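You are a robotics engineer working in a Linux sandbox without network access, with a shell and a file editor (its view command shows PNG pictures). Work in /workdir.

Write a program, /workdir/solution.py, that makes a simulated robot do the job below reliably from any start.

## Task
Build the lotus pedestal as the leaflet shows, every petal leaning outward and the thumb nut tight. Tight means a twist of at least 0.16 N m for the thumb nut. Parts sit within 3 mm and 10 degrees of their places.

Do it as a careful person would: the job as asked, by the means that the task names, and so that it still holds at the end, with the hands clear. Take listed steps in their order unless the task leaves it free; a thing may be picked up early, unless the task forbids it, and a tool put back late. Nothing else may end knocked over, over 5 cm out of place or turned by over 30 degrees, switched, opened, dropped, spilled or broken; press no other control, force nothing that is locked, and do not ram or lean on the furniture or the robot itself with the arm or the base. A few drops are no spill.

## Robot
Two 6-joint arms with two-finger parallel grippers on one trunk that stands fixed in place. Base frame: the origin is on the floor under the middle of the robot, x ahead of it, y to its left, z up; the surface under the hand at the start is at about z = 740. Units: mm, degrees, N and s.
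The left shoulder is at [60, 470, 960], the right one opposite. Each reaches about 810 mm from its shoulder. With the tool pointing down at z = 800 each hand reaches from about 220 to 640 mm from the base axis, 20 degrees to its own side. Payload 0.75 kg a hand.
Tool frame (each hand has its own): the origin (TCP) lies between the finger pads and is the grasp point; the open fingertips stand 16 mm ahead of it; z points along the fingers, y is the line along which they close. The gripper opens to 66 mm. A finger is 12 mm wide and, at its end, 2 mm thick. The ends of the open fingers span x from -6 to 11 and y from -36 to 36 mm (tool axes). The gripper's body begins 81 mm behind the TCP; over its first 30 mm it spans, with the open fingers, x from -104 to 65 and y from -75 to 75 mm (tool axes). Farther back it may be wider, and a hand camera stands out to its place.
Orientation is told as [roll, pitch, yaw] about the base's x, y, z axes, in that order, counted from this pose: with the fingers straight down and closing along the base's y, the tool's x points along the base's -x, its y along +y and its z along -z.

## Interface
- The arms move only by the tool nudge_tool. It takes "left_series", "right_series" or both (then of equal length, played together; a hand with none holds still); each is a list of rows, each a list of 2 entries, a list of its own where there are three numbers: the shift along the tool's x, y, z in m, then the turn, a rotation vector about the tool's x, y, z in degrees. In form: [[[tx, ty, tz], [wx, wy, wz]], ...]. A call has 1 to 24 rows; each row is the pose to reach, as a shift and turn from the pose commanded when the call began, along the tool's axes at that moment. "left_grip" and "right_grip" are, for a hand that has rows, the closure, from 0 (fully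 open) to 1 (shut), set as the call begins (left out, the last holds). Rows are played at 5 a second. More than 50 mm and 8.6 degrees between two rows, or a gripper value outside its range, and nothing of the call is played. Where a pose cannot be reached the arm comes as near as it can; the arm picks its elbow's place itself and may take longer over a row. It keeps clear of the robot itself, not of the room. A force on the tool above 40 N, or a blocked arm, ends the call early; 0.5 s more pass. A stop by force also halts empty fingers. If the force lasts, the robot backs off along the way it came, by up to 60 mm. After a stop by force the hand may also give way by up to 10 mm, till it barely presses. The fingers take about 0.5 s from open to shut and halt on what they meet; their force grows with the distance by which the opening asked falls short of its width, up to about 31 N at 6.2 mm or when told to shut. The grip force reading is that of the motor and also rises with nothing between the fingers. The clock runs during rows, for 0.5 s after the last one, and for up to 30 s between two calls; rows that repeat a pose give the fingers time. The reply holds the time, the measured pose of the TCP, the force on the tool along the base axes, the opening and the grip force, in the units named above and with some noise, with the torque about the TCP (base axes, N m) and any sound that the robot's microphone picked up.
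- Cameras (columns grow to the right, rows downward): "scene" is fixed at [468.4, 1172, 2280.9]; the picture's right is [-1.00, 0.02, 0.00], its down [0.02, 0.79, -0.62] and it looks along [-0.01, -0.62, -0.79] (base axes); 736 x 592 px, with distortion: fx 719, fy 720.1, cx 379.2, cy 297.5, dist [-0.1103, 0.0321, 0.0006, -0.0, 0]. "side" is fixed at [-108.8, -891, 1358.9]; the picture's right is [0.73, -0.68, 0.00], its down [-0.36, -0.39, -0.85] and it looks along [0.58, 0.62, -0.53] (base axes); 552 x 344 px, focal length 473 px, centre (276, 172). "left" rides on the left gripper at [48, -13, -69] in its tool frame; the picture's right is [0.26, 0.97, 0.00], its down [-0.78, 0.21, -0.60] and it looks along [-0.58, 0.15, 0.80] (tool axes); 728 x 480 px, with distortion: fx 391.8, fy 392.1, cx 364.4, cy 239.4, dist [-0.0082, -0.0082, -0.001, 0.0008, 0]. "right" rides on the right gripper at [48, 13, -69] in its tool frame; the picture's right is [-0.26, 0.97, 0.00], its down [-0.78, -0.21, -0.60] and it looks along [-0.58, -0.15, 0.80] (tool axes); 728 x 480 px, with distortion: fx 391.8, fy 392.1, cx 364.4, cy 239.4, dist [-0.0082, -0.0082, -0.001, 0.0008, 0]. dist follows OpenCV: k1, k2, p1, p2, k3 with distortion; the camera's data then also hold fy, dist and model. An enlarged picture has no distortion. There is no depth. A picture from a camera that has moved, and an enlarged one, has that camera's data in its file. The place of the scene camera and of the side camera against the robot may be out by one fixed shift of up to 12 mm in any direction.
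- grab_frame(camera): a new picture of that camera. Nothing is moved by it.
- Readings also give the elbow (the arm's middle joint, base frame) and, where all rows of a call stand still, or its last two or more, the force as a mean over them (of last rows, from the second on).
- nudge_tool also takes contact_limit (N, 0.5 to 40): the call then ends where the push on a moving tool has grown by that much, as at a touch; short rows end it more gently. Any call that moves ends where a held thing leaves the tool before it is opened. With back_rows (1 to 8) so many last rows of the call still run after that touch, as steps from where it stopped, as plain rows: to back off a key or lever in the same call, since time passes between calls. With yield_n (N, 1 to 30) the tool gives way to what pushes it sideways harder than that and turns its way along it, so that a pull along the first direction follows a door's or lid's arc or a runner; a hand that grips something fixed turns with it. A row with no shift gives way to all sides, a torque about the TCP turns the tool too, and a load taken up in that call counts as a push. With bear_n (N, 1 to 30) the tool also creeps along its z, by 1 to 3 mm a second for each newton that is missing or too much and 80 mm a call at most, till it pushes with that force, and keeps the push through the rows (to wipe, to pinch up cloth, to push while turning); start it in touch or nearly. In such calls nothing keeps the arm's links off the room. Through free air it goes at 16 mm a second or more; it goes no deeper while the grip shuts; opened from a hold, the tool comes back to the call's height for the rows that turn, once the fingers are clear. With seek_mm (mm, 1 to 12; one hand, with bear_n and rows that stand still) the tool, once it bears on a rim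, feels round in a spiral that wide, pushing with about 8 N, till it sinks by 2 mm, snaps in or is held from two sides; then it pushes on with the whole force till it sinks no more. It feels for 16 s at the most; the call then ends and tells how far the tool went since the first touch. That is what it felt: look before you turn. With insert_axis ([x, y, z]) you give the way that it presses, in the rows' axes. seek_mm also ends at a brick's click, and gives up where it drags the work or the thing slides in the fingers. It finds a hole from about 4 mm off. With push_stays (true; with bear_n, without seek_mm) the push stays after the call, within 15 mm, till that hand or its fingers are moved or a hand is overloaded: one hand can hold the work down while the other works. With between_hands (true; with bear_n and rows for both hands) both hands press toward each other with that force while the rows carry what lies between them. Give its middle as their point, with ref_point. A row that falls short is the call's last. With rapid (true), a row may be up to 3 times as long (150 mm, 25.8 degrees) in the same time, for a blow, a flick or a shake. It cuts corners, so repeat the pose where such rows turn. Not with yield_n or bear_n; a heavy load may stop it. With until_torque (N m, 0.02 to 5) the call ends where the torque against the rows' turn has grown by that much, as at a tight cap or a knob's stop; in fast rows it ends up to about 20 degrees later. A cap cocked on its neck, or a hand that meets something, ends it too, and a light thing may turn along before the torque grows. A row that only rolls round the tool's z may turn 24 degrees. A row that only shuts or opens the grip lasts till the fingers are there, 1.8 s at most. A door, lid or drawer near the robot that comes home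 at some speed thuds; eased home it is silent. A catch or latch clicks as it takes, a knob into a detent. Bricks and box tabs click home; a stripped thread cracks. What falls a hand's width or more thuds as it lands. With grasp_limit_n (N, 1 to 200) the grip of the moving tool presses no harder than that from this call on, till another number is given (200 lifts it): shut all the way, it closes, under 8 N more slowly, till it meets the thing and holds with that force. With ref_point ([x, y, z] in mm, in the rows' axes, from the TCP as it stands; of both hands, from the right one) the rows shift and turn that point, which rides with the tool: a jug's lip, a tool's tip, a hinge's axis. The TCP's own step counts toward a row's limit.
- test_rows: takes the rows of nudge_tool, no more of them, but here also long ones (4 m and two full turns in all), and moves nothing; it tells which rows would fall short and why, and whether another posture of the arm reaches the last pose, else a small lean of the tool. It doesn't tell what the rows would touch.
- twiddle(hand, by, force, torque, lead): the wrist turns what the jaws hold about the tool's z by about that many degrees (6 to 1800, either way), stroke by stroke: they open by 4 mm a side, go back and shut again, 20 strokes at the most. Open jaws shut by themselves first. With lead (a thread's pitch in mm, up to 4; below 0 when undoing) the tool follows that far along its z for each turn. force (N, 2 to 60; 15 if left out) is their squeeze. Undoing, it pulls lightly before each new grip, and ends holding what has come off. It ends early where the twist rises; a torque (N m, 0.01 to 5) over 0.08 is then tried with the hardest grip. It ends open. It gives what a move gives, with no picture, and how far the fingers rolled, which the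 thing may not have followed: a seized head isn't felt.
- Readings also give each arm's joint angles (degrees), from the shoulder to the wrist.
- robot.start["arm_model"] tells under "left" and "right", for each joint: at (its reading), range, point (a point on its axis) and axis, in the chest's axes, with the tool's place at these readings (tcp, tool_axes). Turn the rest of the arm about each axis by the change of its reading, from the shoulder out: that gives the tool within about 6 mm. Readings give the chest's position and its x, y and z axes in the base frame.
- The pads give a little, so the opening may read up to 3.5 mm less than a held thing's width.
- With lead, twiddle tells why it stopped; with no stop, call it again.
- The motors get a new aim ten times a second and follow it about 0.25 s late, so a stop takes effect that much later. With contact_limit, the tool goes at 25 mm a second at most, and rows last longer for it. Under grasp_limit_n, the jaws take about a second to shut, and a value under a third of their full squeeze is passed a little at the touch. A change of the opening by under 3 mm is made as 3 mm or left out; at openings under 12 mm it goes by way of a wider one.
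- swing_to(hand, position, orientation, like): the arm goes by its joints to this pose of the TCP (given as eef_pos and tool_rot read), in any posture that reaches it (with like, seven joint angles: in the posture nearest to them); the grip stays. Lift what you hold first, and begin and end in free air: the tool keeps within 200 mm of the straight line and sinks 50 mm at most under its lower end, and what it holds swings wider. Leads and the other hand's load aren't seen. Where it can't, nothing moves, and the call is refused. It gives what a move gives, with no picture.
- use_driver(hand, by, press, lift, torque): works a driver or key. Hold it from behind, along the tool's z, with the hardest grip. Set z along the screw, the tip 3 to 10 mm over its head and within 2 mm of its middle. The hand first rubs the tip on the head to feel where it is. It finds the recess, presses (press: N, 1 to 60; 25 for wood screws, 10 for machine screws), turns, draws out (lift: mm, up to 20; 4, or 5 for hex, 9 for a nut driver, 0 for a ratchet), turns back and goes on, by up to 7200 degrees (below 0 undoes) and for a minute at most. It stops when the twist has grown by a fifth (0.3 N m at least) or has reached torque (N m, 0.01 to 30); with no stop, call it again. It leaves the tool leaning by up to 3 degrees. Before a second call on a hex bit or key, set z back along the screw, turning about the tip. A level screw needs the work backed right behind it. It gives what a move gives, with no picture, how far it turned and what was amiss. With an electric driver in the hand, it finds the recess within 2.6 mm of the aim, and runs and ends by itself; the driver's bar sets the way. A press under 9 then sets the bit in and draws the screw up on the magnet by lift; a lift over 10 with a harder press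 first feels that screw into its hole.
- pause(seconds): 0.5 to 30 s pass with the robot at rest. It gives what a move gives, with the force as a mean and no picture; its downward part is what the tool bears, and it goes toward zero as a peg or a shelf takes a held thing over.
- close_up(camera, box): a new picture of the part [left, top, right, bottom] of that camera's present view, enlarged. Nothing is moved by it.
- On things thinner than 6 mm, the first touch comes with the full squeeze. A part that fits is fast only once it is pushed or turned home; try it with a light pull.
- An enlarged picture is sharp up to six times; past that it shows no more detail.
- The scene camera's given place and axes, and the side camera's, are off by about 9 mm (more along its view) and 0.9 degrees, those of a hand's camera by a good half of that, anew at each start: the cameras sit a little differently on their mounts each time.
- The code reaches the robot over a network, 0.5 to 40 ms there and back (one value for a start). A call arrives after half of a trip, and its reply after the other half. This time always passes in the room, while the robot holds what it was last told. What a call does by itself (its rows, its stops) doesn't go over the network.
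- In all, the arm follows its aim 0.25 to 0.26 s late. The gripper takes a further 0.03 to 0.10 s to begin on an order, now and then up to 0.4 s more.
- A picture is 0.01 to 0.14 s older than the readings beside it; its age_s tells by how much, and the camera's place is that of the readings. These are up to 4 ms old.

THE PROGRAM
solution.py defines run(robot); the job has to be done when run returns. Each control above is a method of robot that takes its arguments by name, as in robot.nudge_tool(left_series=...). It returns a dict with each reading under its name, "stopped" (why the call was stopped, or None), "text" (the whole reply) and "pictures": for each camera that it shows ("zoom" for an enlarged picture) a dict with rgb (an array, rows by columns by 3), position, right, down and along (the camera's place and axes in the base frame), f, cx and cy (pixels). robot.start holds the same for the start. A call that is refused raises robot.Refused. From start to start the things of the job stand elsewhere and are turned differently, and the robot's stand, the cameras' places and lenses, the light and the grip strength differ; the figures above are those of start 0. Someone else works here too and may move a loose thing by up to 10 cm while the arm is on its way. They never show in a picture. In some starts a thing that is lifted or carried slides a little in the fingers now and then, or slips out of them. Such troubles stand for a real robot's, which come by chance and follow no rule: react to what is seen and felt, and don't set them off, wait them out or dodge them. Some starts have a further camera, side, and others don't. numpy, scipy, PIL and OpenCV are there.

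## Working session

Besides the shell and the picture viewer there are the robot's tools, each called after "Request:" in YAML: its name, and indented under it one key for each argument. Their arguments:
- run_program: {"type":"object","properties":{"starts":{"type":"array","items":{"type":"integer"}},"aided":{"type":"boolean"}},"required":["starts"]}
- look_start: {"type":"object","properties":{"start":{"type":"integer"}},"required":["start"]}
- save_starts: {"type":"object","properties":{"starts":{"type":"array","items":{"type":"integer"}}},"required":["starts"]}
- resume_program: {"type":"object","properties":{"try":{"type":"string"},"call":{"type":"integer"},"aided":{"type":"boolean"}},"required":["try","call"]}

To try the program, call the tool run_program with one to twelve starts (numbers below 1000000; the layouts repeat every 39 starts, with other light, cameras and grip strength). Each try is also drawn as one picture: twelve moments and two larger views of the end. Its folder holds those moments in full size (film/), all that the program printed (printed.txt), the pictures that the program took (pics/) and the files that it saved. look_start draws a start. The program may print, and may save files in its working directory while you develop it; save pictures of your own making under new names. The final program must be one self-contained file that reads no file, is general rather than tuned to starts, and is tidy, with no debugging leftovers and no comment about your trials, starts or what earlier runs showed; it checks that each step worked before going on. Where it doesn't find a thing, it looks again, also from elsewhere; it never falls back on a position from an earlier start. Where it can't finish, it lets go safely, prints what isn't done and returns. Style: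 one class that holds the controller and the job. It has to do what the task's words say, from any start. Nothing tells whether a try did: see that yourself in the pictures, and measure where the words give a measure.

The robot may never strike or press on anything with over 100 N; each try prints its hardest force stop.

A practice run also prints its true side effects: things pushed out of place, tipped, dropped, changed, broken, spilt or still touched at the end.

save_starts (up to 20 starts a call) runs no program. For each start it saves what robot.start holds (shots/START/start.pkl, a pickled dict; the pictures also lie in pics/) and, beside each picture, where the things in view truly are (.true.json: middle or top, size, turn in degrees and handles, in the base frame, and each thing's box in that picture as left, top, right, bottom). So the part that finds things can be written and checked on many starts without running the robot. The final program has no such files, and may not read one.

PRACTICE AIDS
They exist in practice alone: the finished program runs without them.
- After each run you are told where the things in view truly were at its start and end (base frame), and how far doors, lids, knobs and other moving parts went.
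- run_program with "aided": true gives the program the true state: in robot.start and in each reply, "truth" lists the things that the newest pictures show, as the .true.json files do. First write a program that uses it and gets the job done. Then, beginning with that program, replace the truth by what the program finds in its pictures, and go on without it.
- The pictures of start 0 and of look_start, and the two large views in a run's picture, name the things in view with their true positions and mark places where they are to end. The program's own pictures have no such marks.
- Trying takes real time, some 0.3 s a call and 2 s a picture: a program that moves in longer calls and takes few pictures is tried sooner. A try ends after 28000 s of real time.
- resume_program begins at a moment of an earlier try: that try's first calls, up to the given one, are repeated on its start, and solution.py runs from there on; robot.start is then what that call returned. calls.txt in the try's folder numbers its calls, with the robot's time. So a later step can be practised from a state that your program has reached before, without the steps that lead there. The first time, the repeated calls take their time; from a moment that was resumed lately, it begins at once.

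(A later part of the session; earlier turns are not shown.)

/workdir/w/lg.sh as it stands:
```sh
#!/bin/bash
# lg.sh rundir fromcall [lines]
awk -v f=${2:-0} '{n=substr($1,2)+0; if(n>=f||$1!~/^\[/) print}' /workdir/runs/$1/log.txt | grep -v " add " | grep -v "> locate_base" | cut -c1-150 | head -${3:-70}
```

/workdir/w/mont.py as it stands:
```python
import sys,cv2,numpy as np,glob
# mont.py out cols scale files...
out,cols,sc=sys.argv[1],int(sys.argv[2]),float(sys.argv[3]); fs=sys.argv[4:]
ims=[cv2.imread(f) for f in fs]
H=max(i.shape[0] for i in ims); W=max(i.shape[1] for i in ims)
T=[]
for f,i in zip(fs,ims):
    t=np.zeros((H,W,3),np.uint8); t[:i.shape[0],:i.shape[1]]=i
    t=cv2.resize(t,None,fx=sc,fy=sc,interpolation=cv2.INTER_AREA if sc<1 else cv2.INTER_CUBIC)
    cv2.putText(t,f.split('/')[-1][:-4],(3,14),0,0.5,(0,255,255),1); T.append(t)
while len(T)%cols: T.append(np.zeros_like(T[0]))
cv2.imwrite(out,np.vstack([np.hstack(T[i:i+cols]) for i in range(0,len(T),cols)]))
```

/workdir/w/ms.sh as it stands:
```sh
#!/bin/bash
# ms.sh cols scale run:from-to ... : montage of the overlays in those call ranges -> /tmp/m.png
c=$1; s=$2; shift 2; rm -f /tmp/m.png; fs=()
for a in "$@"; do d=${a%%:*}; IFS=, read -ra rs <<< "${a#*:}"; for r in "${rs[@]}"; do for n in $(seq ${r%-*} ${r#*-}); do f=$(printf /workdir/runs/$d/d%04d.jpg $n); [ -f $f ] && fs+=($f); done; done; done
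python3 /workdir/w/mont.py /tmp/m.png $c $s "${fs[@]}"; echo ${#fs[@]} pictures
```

View /tmp/m.png

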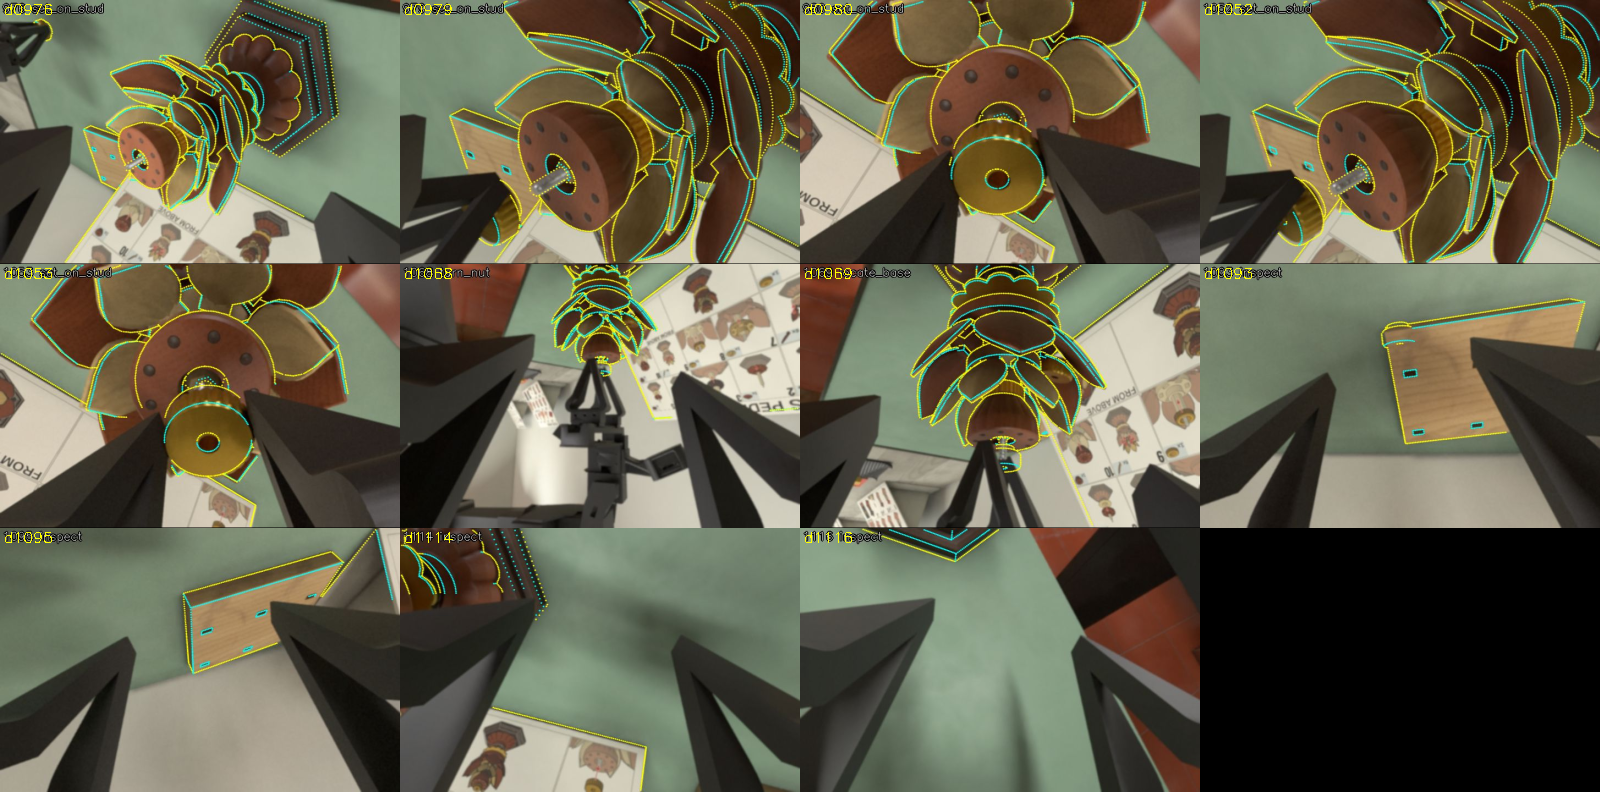

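```bash
cd /workdir && cat src/d_vision.py src/h_find.py
```

```text
# ---------------------------------------------------------------- pictures

def make_view(picture):
    """A picture without distortion, with the camera pose that the robot reports for it."""
    rgb, f = np.ascontiguousarray(picture["rgb"]), picture["f"]
    if "dist" in picture:
        lens = np.array([[f, 0, picture["cx"]], [0, picture["fy"], picture["cy"]], [0, 0, 1]])
        plain = lens.copy()
        plain[1, 1] = f
        rgb = cv2.undistort(rgb, lens, np.array(picture["dist"], float), None, plain)
    pose = frame(picture["position"], picture["along"], picture["right"])
    return Record(smooth=cv2.GaussianBlur(rgb.astype(np.float32), (0, 0), 1.0), f=f, pose=pose, reported=pose,
                  middle=np.array([picture["cx"], picture["cy"]]), size=np.array(rgb.shape[1::-1]),
                  covers=[], slopes=None, error=1.2)


def project(view, points):
    local = carry(inverse(view.pose), points)
    return view.middle + view.f * local[..., :2] / np.maximum(local[..., 2:], 1.0)


def on_level(view, pixels, height):
    """Where the rays through these pixels meet a level plane."""
    pixels = np.asarray(pixels, float)
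    rays = np.concatenate([(pixels - view.middle) / view.f, np.ones_like(pixels[..., :1])], -1)
    rays = rays @ view.pose[:3, :3].T
    eye = view.pose[:3, 3]
    return eye + rays * (height - eye[2]) / np.minimum(rays[..., 2:], -1e-3)


def inside(view, pixels, margin=2):
    return ((pixels > margin) & (pixels < view.size - 1 - margin)).all(-1)


def hidden(view, points, bodies):
    """Which points lie behind any of the (shape, pose) bodies."""
    eye = view.pose[:3, 3]
    rays = (points - eye).astype(np.float32)
    limit = 1 + 0.35 / np.linalg.norm(rays, axis=1)[:, None]
    covered = np.zeros(len(points), bool)
    pixels = project(view, points)
    for shape, pose in bodies:
        corners = carry(pose, shape.points)
        flat = project(view, corners)
        near = ~covered & ((pixels >= flat.min(0)) & (pixels <= flat.max(0))).all(1)
        if not near.any():
            continue
        faces = shape.faces[shape.normals @ carry(inverse(pose), eye) > shape.levels]
        a, b, c = (corners - eye)[faces.T].transpose(0, 2, 1)
        duals = cross(b, c), cross(c, a), cross(a, b)
        volume = np.minimum((duals[0] * a).sum(0), -1e-9)
        u, v, w = (rays[near] @ (dual / volume).astype(np.float32) for dual in duals)
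        covered[near] = ((np.minimum(np.minimum(u, v), w) >= 0) & (u + v + w > limit[near])).any(1)
    return covered


def edge_points(view, shape, pose, others=(), most=260):
    """Points on the shape's visible edges, with their pixels and outward normals there."""
    edges, rim = shown_edges(shape, carry(inverse(pose), view.pose[:3, 3]))
    corners = carry(pose, shape.points)
    keep = ((corners - view.pose[:3, 3]) @ view.pose[:3, 2] > 8)[edges].all(1)
    edges, rim = edges[keep], rim[keep]
    flat = project(view, corners)
    run = flat[edges[:, 1]] - flat[edges[:, 0]]
    length = np.maximum(np.linalg.norm(run, axis=1), 1e-6)
    counted = np.minimum(length, view.size[0])
    whole = counted.sum() + 1e-6
    counted *= ((flat[edges].max(1) > 0) & (flat[edges].min(1) < view.size)).all(1)
    total = np.cumsum(counted)
    spacing = max(3.0, counted.sum() / (2 * most))
    marks = np.arange(1.0, counted.sum(), spacing)
    index = np.searchsorted(total, marks)
    part = (1 - (total[index] - marks) / counted[index])[:, None]
    points = corners[edges[index, 0]] * (1 - part) + corners[edges[index, 1]] * part
    pixels = project(view, points)
    keep = inside(view, pixels)
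    keep[keep] = ~hidden(view, points[keep], [*view.covers, *others, (shape, pose)])
    index = index[keep]
    normals = np.c_[-run[index, 1], run[index, 0]] / length[index, None]
    return Record(points=points[keep], pixels=pixels[keep], normals=normals, rim=rim[index],
                  length=len(index) * spacing, share=len(index) * spacing / whole,
                  edges=edges[index], part=part[keep])


def edges_across(view, marks, reach, tint=None):
    """Offsets and weights of the likeliest edges that cross each mark's normal.

    With a tint, a rim counts less where what lies inside it has another colour.
    """
    steps = np.arange(-reach, reach + 1)
    line = marks.pixels[:, None] + marks.normals[:, None] * np.arange(-reach - 4, reach + 5)[None, :, None]
    along = (marks.normals[:, ::-1] * [1, -1])[:, None]
    colours = sum(cv2.remap(view.smooth, (line + along * k).astype(np.float32), None, cv2.INTER_LINEAR,
                            borderMode=cv2.BORDER_REPLICATE) for k in (-2, 0, 2)) / 3
    slope = colours[:, 2:] - colours[:, :-2]
    hue = slope - colours[:, 1:-1] * (slope.sum(2) / (colours[:, 1:-1].sum(2) + 30))[..., None]
    size = np.sqrt((slope ** 2).sum(2) + 4 * (hue ** 2).sum(2))
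    left, here, right = size[:, 2:-4], size[:, 3:-3], size[:, 4:-2]
    contrast = here / (colours[:, 4:-4].mean(2) + 25)
    weight = np.where((here >= left) & (here > right), np.clip((contrast - 0.04) / 0.2, 0, 1), 0)
    weight = weight * np.sqrt(here / (cv2.dilate(here, np.ones((1, 9), np.uint8)) + 1e-6))
    if tint is not None:
        inner, outer = tint(colours[:, 1:-7]), tint(colours[:, 7:-1])
        weight = np.where(marks.rim[:, None], weight * (0.1 + 0.9 * inner) * (1 - 0.3 * outer), weight)
    offset = steps + (right - left) / np.maximum(4 * here - 2 * (left + right), 1e-6)
    best = np.argsort(-weight * np.exp(-(steps / reach) ** 2), axis=1)[:, :4]
    return np.take_along_axis(offset, best, 1), np.take_along_axis(weight, best, 1)


def pixel_rates(view, marks, origin):
    """Pixels along the marks' normals for each mm and degree of a step about origin."""
    local = carry(inverse(view.pose), marks.points)
    pull = np.c_[marks.normals, -(marks.normals * local[:, :2]).sum(1) / local[:, 2]] * view.f / local[:, 2:]
    pull = pull @ view.pose[:3, :3].T
    return np.c_[pull, np.radians(cross((marks.points - origin).T, pull.T).T)]


def oriented_edges(view):
    """For eight directions: how near each place is to an edge that faces that way (half size)."""
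    logs = np.log(cv2.resize(view.smooth, None, fx=0.5, fy=0.5, interpolation=cv2.INTER_AREA) + 25)
    layers = np.dstack([logs.mean(2), 2 * (logs[..., 0] - logs[..., 1]), logs[..., 1] - logs[..., 2]])
    dx, dy = (cv2.Sobel(layers, cv2.CV_32F, *order, scale=0.25) for order in ((1, 0), (0, 1)))
    sizes = [np.sqrt(((dx * np.float32(np.cos(a)) + dy * np.float32(np.sin(a))) ** 2).sum(2))
             for a in np.arange(8) * np.pi / 8]
    maps = []
    for k in range(8):
        clear = np.clip((sizes[k] - 1.5 * sizes[(k + 4) % 8] - 0.03) / 0.2, 0, 1)
        wide = cv2.GaussianBlur(cv2.dilate(clear, np.ones((3, 3), np.uint8)), (0, 0), 1.2)
        maps.append(np.pad(wide - cv2.blur(wide, (21, 21)) / 2, 81))
    return maps


def slide(view, shape, pose, reach, others=(), level=False):
    """The pose, moved by up to reach mm to where its edges match best, and that match.

    It moves across the line of sight or, with level, at its own height.
    """
    marks = edge_points(view, shape, pose, others, most=110)
    if len(marks.points) < 12:
        return pose, 0.0
    if view.slopes is None:
        view.slopes = oriented_edges(view)
    middle = marks.points.mean(0)
    scale = view.f / carry(inverse(view.pose), middle)[2]
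    r = int(np.clip(reach * scale / 2, 2, 80))
    kinds = np.round(np.arctan2(marks.normals[:, 1], marks.normals[:, 0]) * 8 / np.pi).astype(int) % 8
    score = np.zeros((2 * r + 1, 2 * r + 1), np.float32)
    for (column, row), k in zip(((marks.pixels + 0.5) / 2).astype(int) + 81, kinds):
        score += view.slopes[k][row - r:row + r + 1, column - r:column + r + 1]
    row, column = np.unravel_index(score.argmax(), score.shape)
    pixels = np.array([column - r, row - r]) * 2
    way = view.pose[:3, :2] @ (pixels / scale)
    if level:
        way = on_level(view, project(view, middle) + pixels, middle[2]) - middle
    return shift(way) @ pose, float(score.max() / len(kinds))


def fit(view, shape, pose, slack, others=(), tint=None, reaches=(16, 8, 4), expected=None):
    """Draws the shape's edges onto the picture's: the pose, and the share of edges that bear it out.

    slack is how far the pose may be from the expected one: six standard deviations (mm and
    degrees along the base axes), or their covariance.
    """
    expected = pose if expected is None else expected
    slack = np.asarray(slack, float)
    prior = np.linalg.inv(np.diag(slack ** 2) if slack.ndim == 1 else slack)
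    for reach in reaches:
        marks = edge_points(view, shape, pose, others, most=260 if reach < 6 else 150)
        count = len(marks.points)
        if count < 12:
            return Record(pose=pose, support=0.0, count=count, length=0.0, share=0.0, spread=np.linalg.inv(prior))
        offsets, weights = edges_across(view, marks, reach, tint)
        rates = pixel_rates(view, marks, pose[:3, 3])
        drift, step = step_between(expected, pose), np.zeros(6)
        for sigma in np.geomspace(reach / 2, max(reach / 7, 0.7), 7):
            miss = offsets - (rates @ step)[:, None]
            belief = weights * np.exp(-0.5 * (miss / sigma) ** 2)
            belief /= belief.sum(1, keepdims=True) + 0.15
            trust = min(1.0, 100 / count) / max(sigma, 1.0) ** 2
            stiffness = trust * (rates.T * belief.sum(1)) @ rates + prior
            step += np.linalg.solve(stiffness, trust * rates.T @ (belief * miss).sum(1) - prior @ (drift + step))
        pose = moved(pose, step)
    miss = offsets - (rates @ step)[:, None]
    allowed = max(1.2, 0.3 * view.f / norm(marks.points.mean(0) - view.pose[:3, 3]))
    hits = (np.minimum(2 * weights, 1) * np.exp(-0.5 * (miss / allowed) ** 2)).max(1)
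    return Record(pose=pose, support=float(hits.mean()), count=count, length=marks.length, share=marks.share,
                  spread=np.linalg.inv(stiffness))


# ---------------------------------------------------------------- telling things apart

ON_A_LEVEL = [8, 8, 1.2, 0.6, 0.6, 12]
ANYHOW = [8, 8, 8, 14, 14, 14]


def is_one_of(thing, things):
    return any(thing is other for other in things)


def middle_of(thing):
    return carry(thing.pose, thing.kind.solid.middle)


def corners_of(kind, pose):
    return carry(pose, kind.shape.points)


def rested(kind, pose, level):
    """The pose, lowered or raised until the part rests on that level."""
    return shift(Z * (level - corners_of(kind, pose)[:, 2].min())) @ pose


def lies_level(thing):
    """Whether a thing lies as on a bare top: a petal on its back, any other part upright."""
    axis = -(thing.pose @ thing.kind.blade)[:3, 0] if is_one_of(thing.kind, PETALS) else thing.pose[:3, 2]
    return angle_between(axis, Z) < 3.5


def slack_of(thing):
    return [3, 3, 1.2, 0.5, 0.5, 4] if lies_level(thing) else [3, 3, 3, 5, 5, 5]


def usual_attitudes(kind):
    if is_one_of(kind, PETALS):
        return [frame([0, 0, 0], heading(yaw), -Z) @ inverse(kind.blade) for yaw in range(0, 360, 15)]
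    if is_one_of(kind, RACKS):
        return [turn(Z * yaw) for yaw in range(-20, 21, 4)]
    return [turn(Z * yaw) for yaw in range(0, max(kind.period, 1), 10)]


def odd_attitudes(kind):
    """How a part may lean on others or lie after a fall."""
    if is_one_of(kind, PETALS):
        tilts = [heading(way) * tilt for tilt in (25, 50, 75) for way in range(0, 360, 60 if tilt < 40 else 45)]
        return [turn(tilt) @ flat for tilt in tilts + [X * 180] for flat in usual_attitudes(kind)[::2]]
    if is_one_of(kind, RACKS):
        return []
    return [turn(X * 180) @ usual for usual in usual_attitudes(kind)] + [
        turn(heading(way) * tilt) for tilt in (25, 90, 155) for way in range(0, 360, 30)]


def doubt_of(view, shape, pose, share=1.0):
    """How far a view may misplace a shape: by a share of its camera's error, and more along the line of sight."""
    sight = np.r_[pose[:3, 3] - view.pose[:3, 3], 0, 0, 0] / max(np.ptp(shape.points, axis=0).max() / 1.3, 50)
    return np.diag(np.repeat([view.error, 1.0], 3) * share) ** 2 + np.outer(sight, sight)


def fit_across(views, kind, pose, slack, others, leeway=5.0):
    """Fits a part in each view in turn, from up to leeway mm off, and then in all of them together."""
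    def counts(found):
        return found.support > 0.45 and (found.share > 0.15 or found.length > 1000)

    expected, prior, single = pose, np.diag(np.power(slack, -2.0)), len(views) == 1
    for view in views:
        reach = int(np.clip(leeway * view.f / norm(pose[:3, 3] - view.pose[:3, 3]), 8, 40))
        found = fit(view, kind.shape, pose, slack, others, kind.tint, (reach, reach * 2 // 3, reach // 3 + 2, 4))
        if counts(found):
            pose, slack = found.pose, found.spread + doubt_of(view, kind.shape, pose)
    doubts = [doubt_of(view, kind.shape, pose, 0.15 if single else 1.0) for view in views]
    checks = [fit(view, kind.shape, pose, doubt, others, kind.tint, (4,) if single else (9, 4))
              for view, doubt in zip(views, doubts)]
    stiffness, pull = prior, prior @ step_between(pose, expected)
    for check, weight in zip(checks, np.linalg.inv(doubts)):
        if counts(check):
            stiffness = stiffness + weight - weight @ check.spread @ weight
            pull = pull + weight @ step_between(pose, check.pose)
    pose = moved(pose, np.linalg.solve(stiffness, pull))
    sight, sunk = pose[:3, 3] - views[0].pose[:3, 3], TABLE - 2.5 - corners_of(kind, pose)[:, 2].min()
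    shares = np.array([check.share for check in checks]) + 1e-6
    return Record(kind=kind, pose=shift(sight * max(sunk, 0) / min(sight[2], -30)) @ pose, length=checks[0].length,
                  share=shares.max(), support=float(shares ** 2 @ [check.support for check in checks] / (shares ** 2).sum()))


def best_match(views, guesses, reach, others, possible=bool, tried=5):
    """The (kind, pose, slack) guess that explains most of the edges about it, fitted."""
    slid = [(*slide(views[0], kind.shape, pose, reach or kind.solid.radius * 0.7 + 6, others, level=True), kind, slack)
            for kind, pose, slack in guesses]
    slid.sort(key=lambda entry: -entry[1])
    chosen = [entry for index, entry in enumerate(slid)
              if sum(earlier[2] is entry[2] for earlier in slid[:index]) < tried and entry[1] > 0.45 * slid[0][1]]
    fits = [fit_across(views, kind, pose, slack, others) for pose, _, kind, slack in chosen]
    return next(filter(possible, sorted(fits, key=merit, reverse=True)), None)


def merit(found):
    return (found.support - 0.5) * np.sqrt(found.length) if found else -np.inf


def identify(views, pixel, kinds, others, possible, level=TABLE, reach=None):
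    """What shows at a pixel of the first view, or None."""
    def guesses(attitudes, slack, lift):
        for kind in kinds:
            for attitude in attitudes(kind):
                pose = rested(kind, attitude, level + lift)
                middle = carry(pose, kind.solid.middle)
                yield kind, shift(on_level(views[0], pixel, middle[2]) - middle) @ pose, slack

    found = best_match(views, guesses(usual_attitudes, ON_A_LEVEL, 0), reach, others, possible)
    if found and found.support > 0.5 and is_one_of(found.kind, PETALS):
        freed = fit_across(views, found.kind, found.pose, ANYHOW, others)
        found = freed if freed.support > found.support + 0.04 and possible(freed) else found
    if reach is None and not (found and found.support > 0.8):
        odd = best_match(views, guesses(odd_attitudes, ANYHOW, 2), reach, others, possible, tried=12)
        found = odd if odd and merit(odd) > merit(found) * 1.2 else found
    return found if found and found.support > 0.6 and found.share > 0.25 else None


def outline_of_table(views):
    """The ranges of x and y that the green top covers, along its own sides, and its yaw."""
    cells = np.dstack([*np.meshgrid(np.arange(150, 900, 3.0), np.arange(-900, 900, 3.0)), np.full((600, 250), TABLE)])
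    green = np.zeros(cells.shape[:2], np.uint8)
    for view in views:
        mask = cv2.morphologyEx((greenness(view.smooth) > 0.5).astype(np.uint8), cv2.MORPH_OPEN, np.ones((7, 7)))
        green |= cv2.remap(mask, project(view, cells).astype(np.float32), None, cv2.INTER_NEAREST)
    _, labels, sizes, _ = cv2.connectedComponentsWithStats(green)
    points = cells[(labels > 0) & (sizes[labels, 4] > 2000)]
    yaw = min(np.arange(-12, 12.1, 0.25), key=lambda angle: np.ptp(np.percentile(points @ heading(angle), [0.3, 99.7])))
    return np.percentile(points @ about_z(yaw)[:, :2], [0.2, 99.8], axis=0).T, yaw


    # ------------------------------------------------------------ finding things
    # A thing's seat is its pose on the base once it is built in, and None until then.

    def shapes(self, spare=()):
        return [(thing.kind.shape, thing.pose) for thing in self.things if not is_one_of(thing, spare)]

    def all_of(self, *kinds):
        return [thing for thing in self.things if is_one_of(thing.kind, kinds)]

    def built(self, *kinds):
        return [thing for thing in (self.all_of(*kinds) if kinds else self.things) if thing.seat is not None]

    def missing(self, kinds):
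        held = [arm.load.kind for arm in self.arms.values() if arm.load]
        return [kind for kind in kinds if len(self.all_of(kind)) + is_one_of(kind, held) < kind.count]

    def forget(self, thing):
        self.things = [other for other in self.things if other is not thing]

    def add(self, found, seat=None):
        if found:
            self.things.append(Record(kind=found.kind, pose=found.pose, seat=seat, failures=0))
        return found and self.things[-1]

    def possible(self, found):
        """Whether a thing could lie so: on something, and not inside another."""
        body = found.kind.solid, found.pose
        known = [(thing.kind.solid, thing.pose) for thing in self.things] + self.fixtures[:1]
        return (-7 < self.clearance([body], known, 9) < 8
                and all(norm(middle_of(found) - middle_of(other)) > 12 for other in self.things))

    def views_of(self, point, views, most=3):
        """Those views that show a point, the ones that have it nearest to their free middle first."""
        leaflets = [(LEAFLET.shape, thing.pose) for thing in self.all_of(LEAFLET)]
        clear = [view for view in views if inside(view, project(view, point), 15)
                 and not hidden(view, point[None], view.covers + leaflets)[0]]
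        return sorted(clear, key=lambda view: norm(project(view, point) - view.size * [0.5, 0.3]))[:most]

    def unexplained(self, view):
        """How densely a view shows unknown things on the table about each place, at a quarter of its size."""
        pixels = np.dstack(np.meshgrid(np.arange(0, view.size[0], 4), np.arange(0, view.size[1], 4)))
        colours, points = view.smooth[::4, ::4], on_level(view, pixels, TABLE)
        local = carry(inverse(self.table), points)
        odd = (local[..., 0] > 4 - self.table_size[0]) & (np.abs(local[..., 1]) < self.table_size[1] / 2 - 12)
        odd &= (local[..., 0] < -4) & (not_green(colours) > 0.5) | (local[..., 0] < 40) & (redness(colours) > 0.9)
        odd &= np.linalg.norm(points - view.pose[:3, 3], axis=2) < 2.2 * (view.pose[2, 3] - TABLE)
        racks = self.all_of(*RACKS)
        odd[odd] = ~hidden(view, points[odd], view.covers + self.shapes(racks))
        pale = odd & (colours[..., 0] < 1.6 * colours[..., 1])
        odd[pale] = ~hidden(view, points[pale], [(rack.kind.shape, rack.pose) for rack in racks])
        scale = view.f / norm(on_level(view, view.middle, TABLE) - view.pose[:3, 3]) / 4
        return cv2.GaussianBlur(odd.astype(np.float32), (0, 0), max(7 * scale, 0.5)), scale

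    def explain(self, views, kinds, least):
        """Seeks missing things of these kinds wherever a view is at least that dense with the unknown."""
        for view in views:
            tried = []
            while len(tried) < 14 and self.missing(kinds):
                density, scale = self.unexplained(view)
                for place in tried:
                    cv2.circle(density, place, int(22 * scale), 0, -1)
                _, most, _, place = cv2.minMaxLoc(density)
                if most < least:
                    break
                tried.append(place)
                pixel = np.array(place) * 4.0
                colours = cv2.getRectSubPix(view.smooth, (int(60 * scale) + 1,) * 2, tuple(pixel))
                likely = [kind for kind in self.missing(kinds) if kind.tint(colours).mean() > 0.12]
                seeing = self.views_of(on_level(view, pixel, TABLE + 8), views)
                if likely and (is_one_of(view, seeing[:2]) or least < 0.5):
                    more = [other for other in seeing if other is not view][:2]
                    found = identify([view, *more], pixel, likely, self.shapes(), self.possible)
                    self.add(self.best_rack(views, found) if found and is_one_of(found.kind, RACKS) else found)

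    def best_rack(self, views, found):
        """Either rack fits three edges of the other, so both are tried there, from each view."""
        seeing = self.views_of(middle_of(found), views)
        guesses = [(kind, shift(found.pose[:3, 3]) @ attitude, ON_A_LEVEL)
                   for kind in self.missing(RACKS) for attitude in usual_attitudes(kind)]
        fits = [best_match(seeing[k:] + seeing[:k], guesses, 60, self.shapes(), self.possible) for k in range(len(seeing))]
        return max([found] + [match for match in fits if match and match.share > 0.4], key=lambda match: match.support)

    def search_racks(self, views, standing):
        """Petals on a rack have nearly its colour, so they are sought by their edges alone."""
        for rack in self.all_of(*RACKS):
            for kind, slot in [(kind, slot) for kind in PETALS for slot in rack.kind.slots] if standing else ():
                pose = rack.pose @ slot @ turn(Y * 4)
                seeing = self.views_of(carry(pose, kind.solid.middle), views)
                taken = any(norm(thing.pose[:3, 3] - pose[:3, 3]) < 12 for thing in self.all_of(*PETALS))
                if seeing and self.missing([kind]) and not taken:
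                    found = fit_across(seeing, kind, pose, [2, 2, 1.5, 3, 3, 3], self.shapes())
                    self.add(found.support > 0.62 and found.share > 0.35 and found)
            seeing = [] if standing else self.views_of(middle_of(rack), views)
            for first, view in enumerate(seeing):
                while self.missing(LOOSE) and self.add(identify(
                        seeing[first:] + seeing[:first], project(view, middle_of(rack)), self.missing(LOOSE),
                        self.shapes(), self.possible, TABLE + rack.kind.height, reach=100)):
                    pass

    def discover(self, views):
        """Finds the things in the views that aren't known yet, the big ones first."""
        self.explain(views, [*RACKS, *LOOSE], 0.995)
        self.search_racks(views, standing=True)
        for least in (0.55, 0.28):
            self.explain(views, [*RACKS, *LOOSE], least)
        self.search_racks(views, standing=False)

    def review(self, views, point, radius):
        """Checks the loose things around a point against fresh views, and finds those that have moved."""
        doubtful = []
        for thing in self.all_of(*RACKS, *LOOSE):
            seeing = self.views_of(middle_of(thing), views)
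            if seeing and thing.seat is None and norm(middle_of(thing) - point) < radius + thing.kind.solid.radius:
                found = fit_across(seeing, thing.kind, thing.pose, slack_of(thing), self.shapes([thing]))
                if found.support > 0.72 and found.share > 0.3:
                    thing.pose = found.pose
                elif found.share > 0.45:
                    doubtful.append((thing, found))
                    self.forget(thing)
        known = list(self.things)
        self.discover(views)
        for thing, found in doubtful:
            new = [other for other in self.all_of(thing.kind) if not is_one_of(other, known)
                   and norm(middle_of(other) - middle_of(thing)) < 25]
            if new:
                new[0].failures = thing.failures
            elif self.missing([thing.kind]) and (found.support > 0.55 or is_one_of(thing.kind, RACKS)):
                self.things.append(thing)

    def map_room(self, views):
        """Finds the table's top, the wall behind it and the leaflet."""
        (along, across), yaw = outline_of_table(views)
        self.table = upright(about_z(yaw) @ [along[1], across.mean(), TABLE], yaw)
        self.table_size = along[1] - along[0], across[1] - across[0]
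        self.fixtures = [(WALL_SOLID, self.table), (PLATFORM_SOLID, np.eye(4))]
        guess = self.table @ shift(X * -200)
        guesses = [(LEAFLET, guess @ turn(Z * angle), ON_A_LEVEL) for angle in range(-9, 10, 3)]
        near = sorted(views, key=lambda view: -edge_points(view, LEAFLET.shape, guess).length)[:4]
        found = [best_match(near[k:] + near[:k], guesses, 70, self.shapes(), tried=2) for k in range(len(near))]
        self.add(max(found, key=lambda match: match.support if match else 0))

    def survey(self, arm, swerve=0.0):
        """Pictures that cover the arm's half of the table; swerve shifts them all a little."""
        self.park(self.other(arm))
        views = []
        for x, y, rise, roll in ((580, 130, 88, -30), (580, 580, 88, -30), (380, 570, 88, 170), (480, 480, 88, 150),
                                 (630, 380, 70, -150), (330, 330, 88, 150), (280, 180, 88, 150)):
            target = np.array([x + swerve, (y - swerve) * arm.side, TABLE])
            poses = (self.looking_pose(arm, target, self.azimuth_of(arm, target), rise - less, 380 - abs(swerve),
                                       roll * arm.side, 150) for less in (0, 7, 14, 22, 30))
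            if any(self.travel(arm, pose, width=None if arm.load else 66) for pose in poses):
                views.append(self.look(arm))
        return views

    def search_for(self, kind):
        """Looks the table over for a part that isn't where it was, from new places each time."""
        self.searches += 1
        for side in (kind.side, -kind.side):
            if len(self.all_of(kind)) == len(self.built(kind)):
                self.review(self.survey(self.arms[side], 45 * np.sin(2.4 * self.searches)), self.base.pose[:3, 3], 1000)
        need(len(self.all_of(kind)) > len(self.built(kind)), f"no {kind.name} is to be seen")
```

```bash
cd /workdir && bash w/lg.sh 027_start14 896 12 | cut -c1-120; bash w/lg.sh 027_start14 940 26| cut -c1-140; echo; bash w/lg.sh 027_start16 612 24 | cut -c1-120; rm -f /tmp/m.png; bash w/ms.sh 4 0.55 027_start14:905-907,961,967,969 027_start16:546-548,609-613,633-636
```

```text
[896 1386s]   settle right -> 1.14
[897 1386s]   grip right -> 15.90
[901 1398s]   grip right -> 35.90
[903 1399s] > arrange_base 75
[905 1400s]  > shift_base right [425.2 -53.6 740.0 0.0 0.0 132.8]
[907 1402s]   true_view view907 -> 0.50
[907 1402s]   !! shift_base RuntimeError("the base isn't where it was")
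[907 1402s] > arrange_base 75
[910 1404s]  > shift_base right [426.7 -55.6 740.0 0.0 0.0 132.4]
[912 1406s]   true_view view912 -> 0.49
[912 1406s]   !! shift_base RuntimeError("the base isn't where it was")
[912 1406s] > arrange_base 75
[941 1436s]  > shift_base right [423.9 -55.6 740.0 0.0 0.0 -51.3]
[943 1440s]   true_view view943 -> 0.25
[943 1440s]   !! shift_base RuntimeError("the base isn't where it was")
[943 1440s] > arrange_base -75
[946 1443s]  > shift_base right [423.3 -56.7 740.0 0.0 0.0 118.3]
[948 1447s]   true_view view948 -> 0.48
[948 1447s]   !! shift_base RuntimeError("the base isn't where it was")
[948 1447s] > fetch right small petal@[762.6 -448.2 746.3]
[948 1447s]  > inspect right small petal@[762.6 -448.2 746.3]
[950 1452s]  plan_petal_grasp right -> None
[950 1452s]  plan_push right -> {worth=26.76 change=[-22.1 -36.0 0.0 0.0 0.0 -53.0]} cpu 3
[950 1452s]  > push right small petal@[763.8 -448.7 746.4] {worth=26.76 change=[-22.1 -36.0 0.0 0.0 0.0 -53.0]}
[952 1457s]   settle right -> 0.36
[955 1462s] > fetch right small petal@[722.5 -476.8 746.4]
[955 1462s]  > inspect right small petal@[722.5 -476.8 746.4]
[959 1468s]   identify_afresh small petal@[722.5 -476.8 746.4] -> small petal@[761.2 -472.0 747.4]
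[959 1468s]  plan_petal_grasp right -> None
[959 1468s]  plan_push right -> {worth=28.33 change=[-70.8 -155.3 0.0 0.0 0.0 -45.3]}
[959 1468s]  > push right small petal@[761.2 -472.0 747.4] {worth=28.33 change=[-70.8 -155.3 0.0 0.0 0.0 -45.3]}
[961 1476s]   settle right -> 1.01
[965 1485s] > fetch right small petal@[673.3 -621.9 747.4]
[965 1485s]  > inspect right small petal@[673.3 -621.9 747.4]
[969 1492s]   identify_afresh small petal@[673.3 -621.9 747.4] -> small petal@[673.3 -621.9 747.4] cpu 11
[969 1492s]   !! inspect RuntimeError("the small petal isn't where it was")
[969 1492s] > count_petals
[971 1506s]  true_view view971 -> 0.62

[615 903s]  settle left -> 2.48
[619 907s]  settle left -> 1.74
[621 910s]  settle left -> 0.78
[625 914s]  settle left -> 3.03
[629 918s]  settle left -> 1.23
[630 920s]  peck left -> None
[631 921s]  !! insert RuntimeError('the small petal missed its slot')
[631 921s] > insert left
[640 942s]  true_view view637 -> 0.63
[640 942s]  true_view view640 -> 0.60
[640 942s]  true_view view637 -> 0.54
[640 942s]  true_view view640 -> 0.56
[640 942s]  petal_in -> sup=0.10 share=0.46 rise=0.0
[640 942s]  measure_load left -> 0.72 [-2.6 0.7 -0.9 -0.5 -0.2 -0.1]
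[642 944s]  settle left -> 0.63
[646 948s]  settle left -> 1.22
[650 952s]  settle left -> 1.63
[654 956s]  settle left -> 2.69
[656 958s]  settle left -> 0.84
[660 962s]  settle left -> 1.37
[664 966s]  settle left -> 0.91
[668 970s]  settle left -> 1.73
[669 972s]  peck left -> None
[670 973s]  !! insert RuntimeError('the small petal missed its slot')
7 pictures
```

View /tmp/m.png

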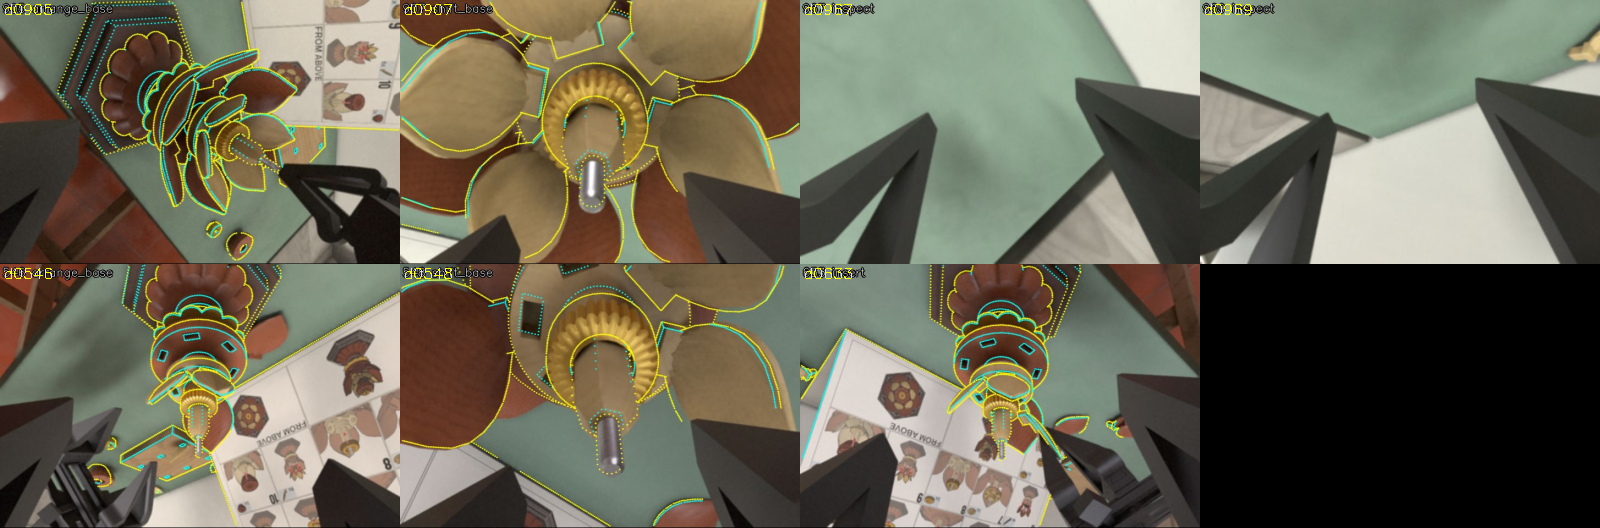

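```bash
cd /workdir; wc -l src/*.py; cat src/e_arm.py
```

```text
   131 src/a_geom.py
   139 src/b_mesh.py
   228 src/c_parts.py
   320 src/d_vision.py
    80 src/d_zpush.py
    71 src/e_arm.py
   354 src/f_control.py
    86 src/g_calib.py
   162 src/h_find.py
   233 src/i_handle.py
   230 src/j_stack.py
   239 src/k_petal.py
   122 src/l_nut.py
   115 src/m_job.py
  2510 total
# ---------------------------------------------------------------- arm kinematics
# side is 1 for the left arm and -1 for the right one; joints are the six that move.

UPPER_ARM, ELBOW_OFFSET, FOREARM, HAND = 305.9, 11.24, 300.0, 199.9
LOWEST = np.array([-100, -60, 19, -170, 10, -171.0])
HIGHEST = np.array([130, 69.4, 150, 170, 121, 171.0])


def shoulder_of(side):
    return np.array([60.0, 470.0 * side, 960.0])


def about_z(angle):
    c, s = np.cos(np.radians(angle)), np.sin(np.radians(angle))
    return np.array([[c, -s, 0], [s, c, 0], [0, 0, 1.0]])


def about_y(angle):
    c, s = np.cos(np.radians(angle)), np.sin(np.radians(angle))
    return np.array([[c, 0, s], [0, 1.0, 0], [-s, 0, c]])


def elbow_of(side, joints):
    return shoulder_of(side) + UPPER_ARM * heading(-side * joints[0], 90 - joints[1] - ELBOW_OFFSET)


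def tool_of(side, joints):
    forearm = about_z(-side * joints[0]) @ about_y(joints[1] + joints[2])
    pose = np.eye(4)
    pose[:3, :3] = forearm @ about_z(-side * joints[3]) @ about_y(joints[4]) @ about_z(-side * joints[5])
    pose[:3, 3] = elbow_of(side, joints) + FOREARM * forearm[:, 2] + HAND * pose[:3, 2]
    return pose


def joints_of(side, pose):
    """The joints for a tool pose with the wrist bent forward, or None beyond the arm's length."""
    wrist = pose[:3, 3] - HAND * pose[:3, 2] - shoulder_of(side)
    cosine = (wrist @ wrist - UPPER_ARM ** 2 - FOREARM ** 2) / (2 * UPPER_ARM * FOREARM)
    if abs(cosine) > 1:
        return None
    bend = np.arccos(cosine)
    lean = np.arctan2(norm(wrist[:2]), wrist[2]) - np.arctan2(FOREARM * np.sin(bend), UPPER_ARM + FOREARM * cosine)
    lean, bend, swing = np.degrees(lean), np.degrees(bend), bearing(wrist)
    r = (about_z(swing) @ about_y(lean + bend)).T @ pose[:3, :3]
    return np.array([-side * swing, lean - ELBOW_OFFSET, bend + ELBOW_OFFSET, -side * bearing(r[:2, 2]),
                     np.degrees(np.arccos(np.clip(r[2, 2], -1, 1))), -side * bearing([-r[2, 0], r[2, 1]])])


def stretch_left(side, wrists, lowest):
    """How much farther out low places of the wrist could lie, with the shoulder's joint at its lowest."""
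    wrists = wrists - shoulder_of(side)
    elbow = UPPER_ARM * heading(lowest + ELBOW_OFFSET)
    return FOREARM - np.hypot(np.hypot(wrists[:, 0], wrists[:, 1]) - elbow[1], wrists[:, 2] - elbow[0])


def reading_pose(position, rotation):
    roll, pitch, yaw = rotation
    return shift(position) @ turn(Z * yaw) @ turn(Y * pitch) @ turn(X * roll) @ turn(Y * 180)


def usual_lag(side, joints):
    """How far a command leads each joint at rest: after it moved up (row 0) and down (row 1)."""
    tool = tool_of(side, joints)
    way = heading(-side * joints[0])
    levers = [(point - shoulder_of(side)) @ way
              for point in (elbow_of(side, joints), tool[:3, 3] - HAND * tool[:3, 2], tool[:3, 3])]
    load = np.dot(levers, [0.008, 0.0078, 0.0037])
    return np.array([[0.15, -0.04 * load, 0.15, 0.25, 0.1, 0.2],
                     [-0.18, -1.0 - 0.17 * load, -0.55, -0.22, -0.35, -0.2]])
```

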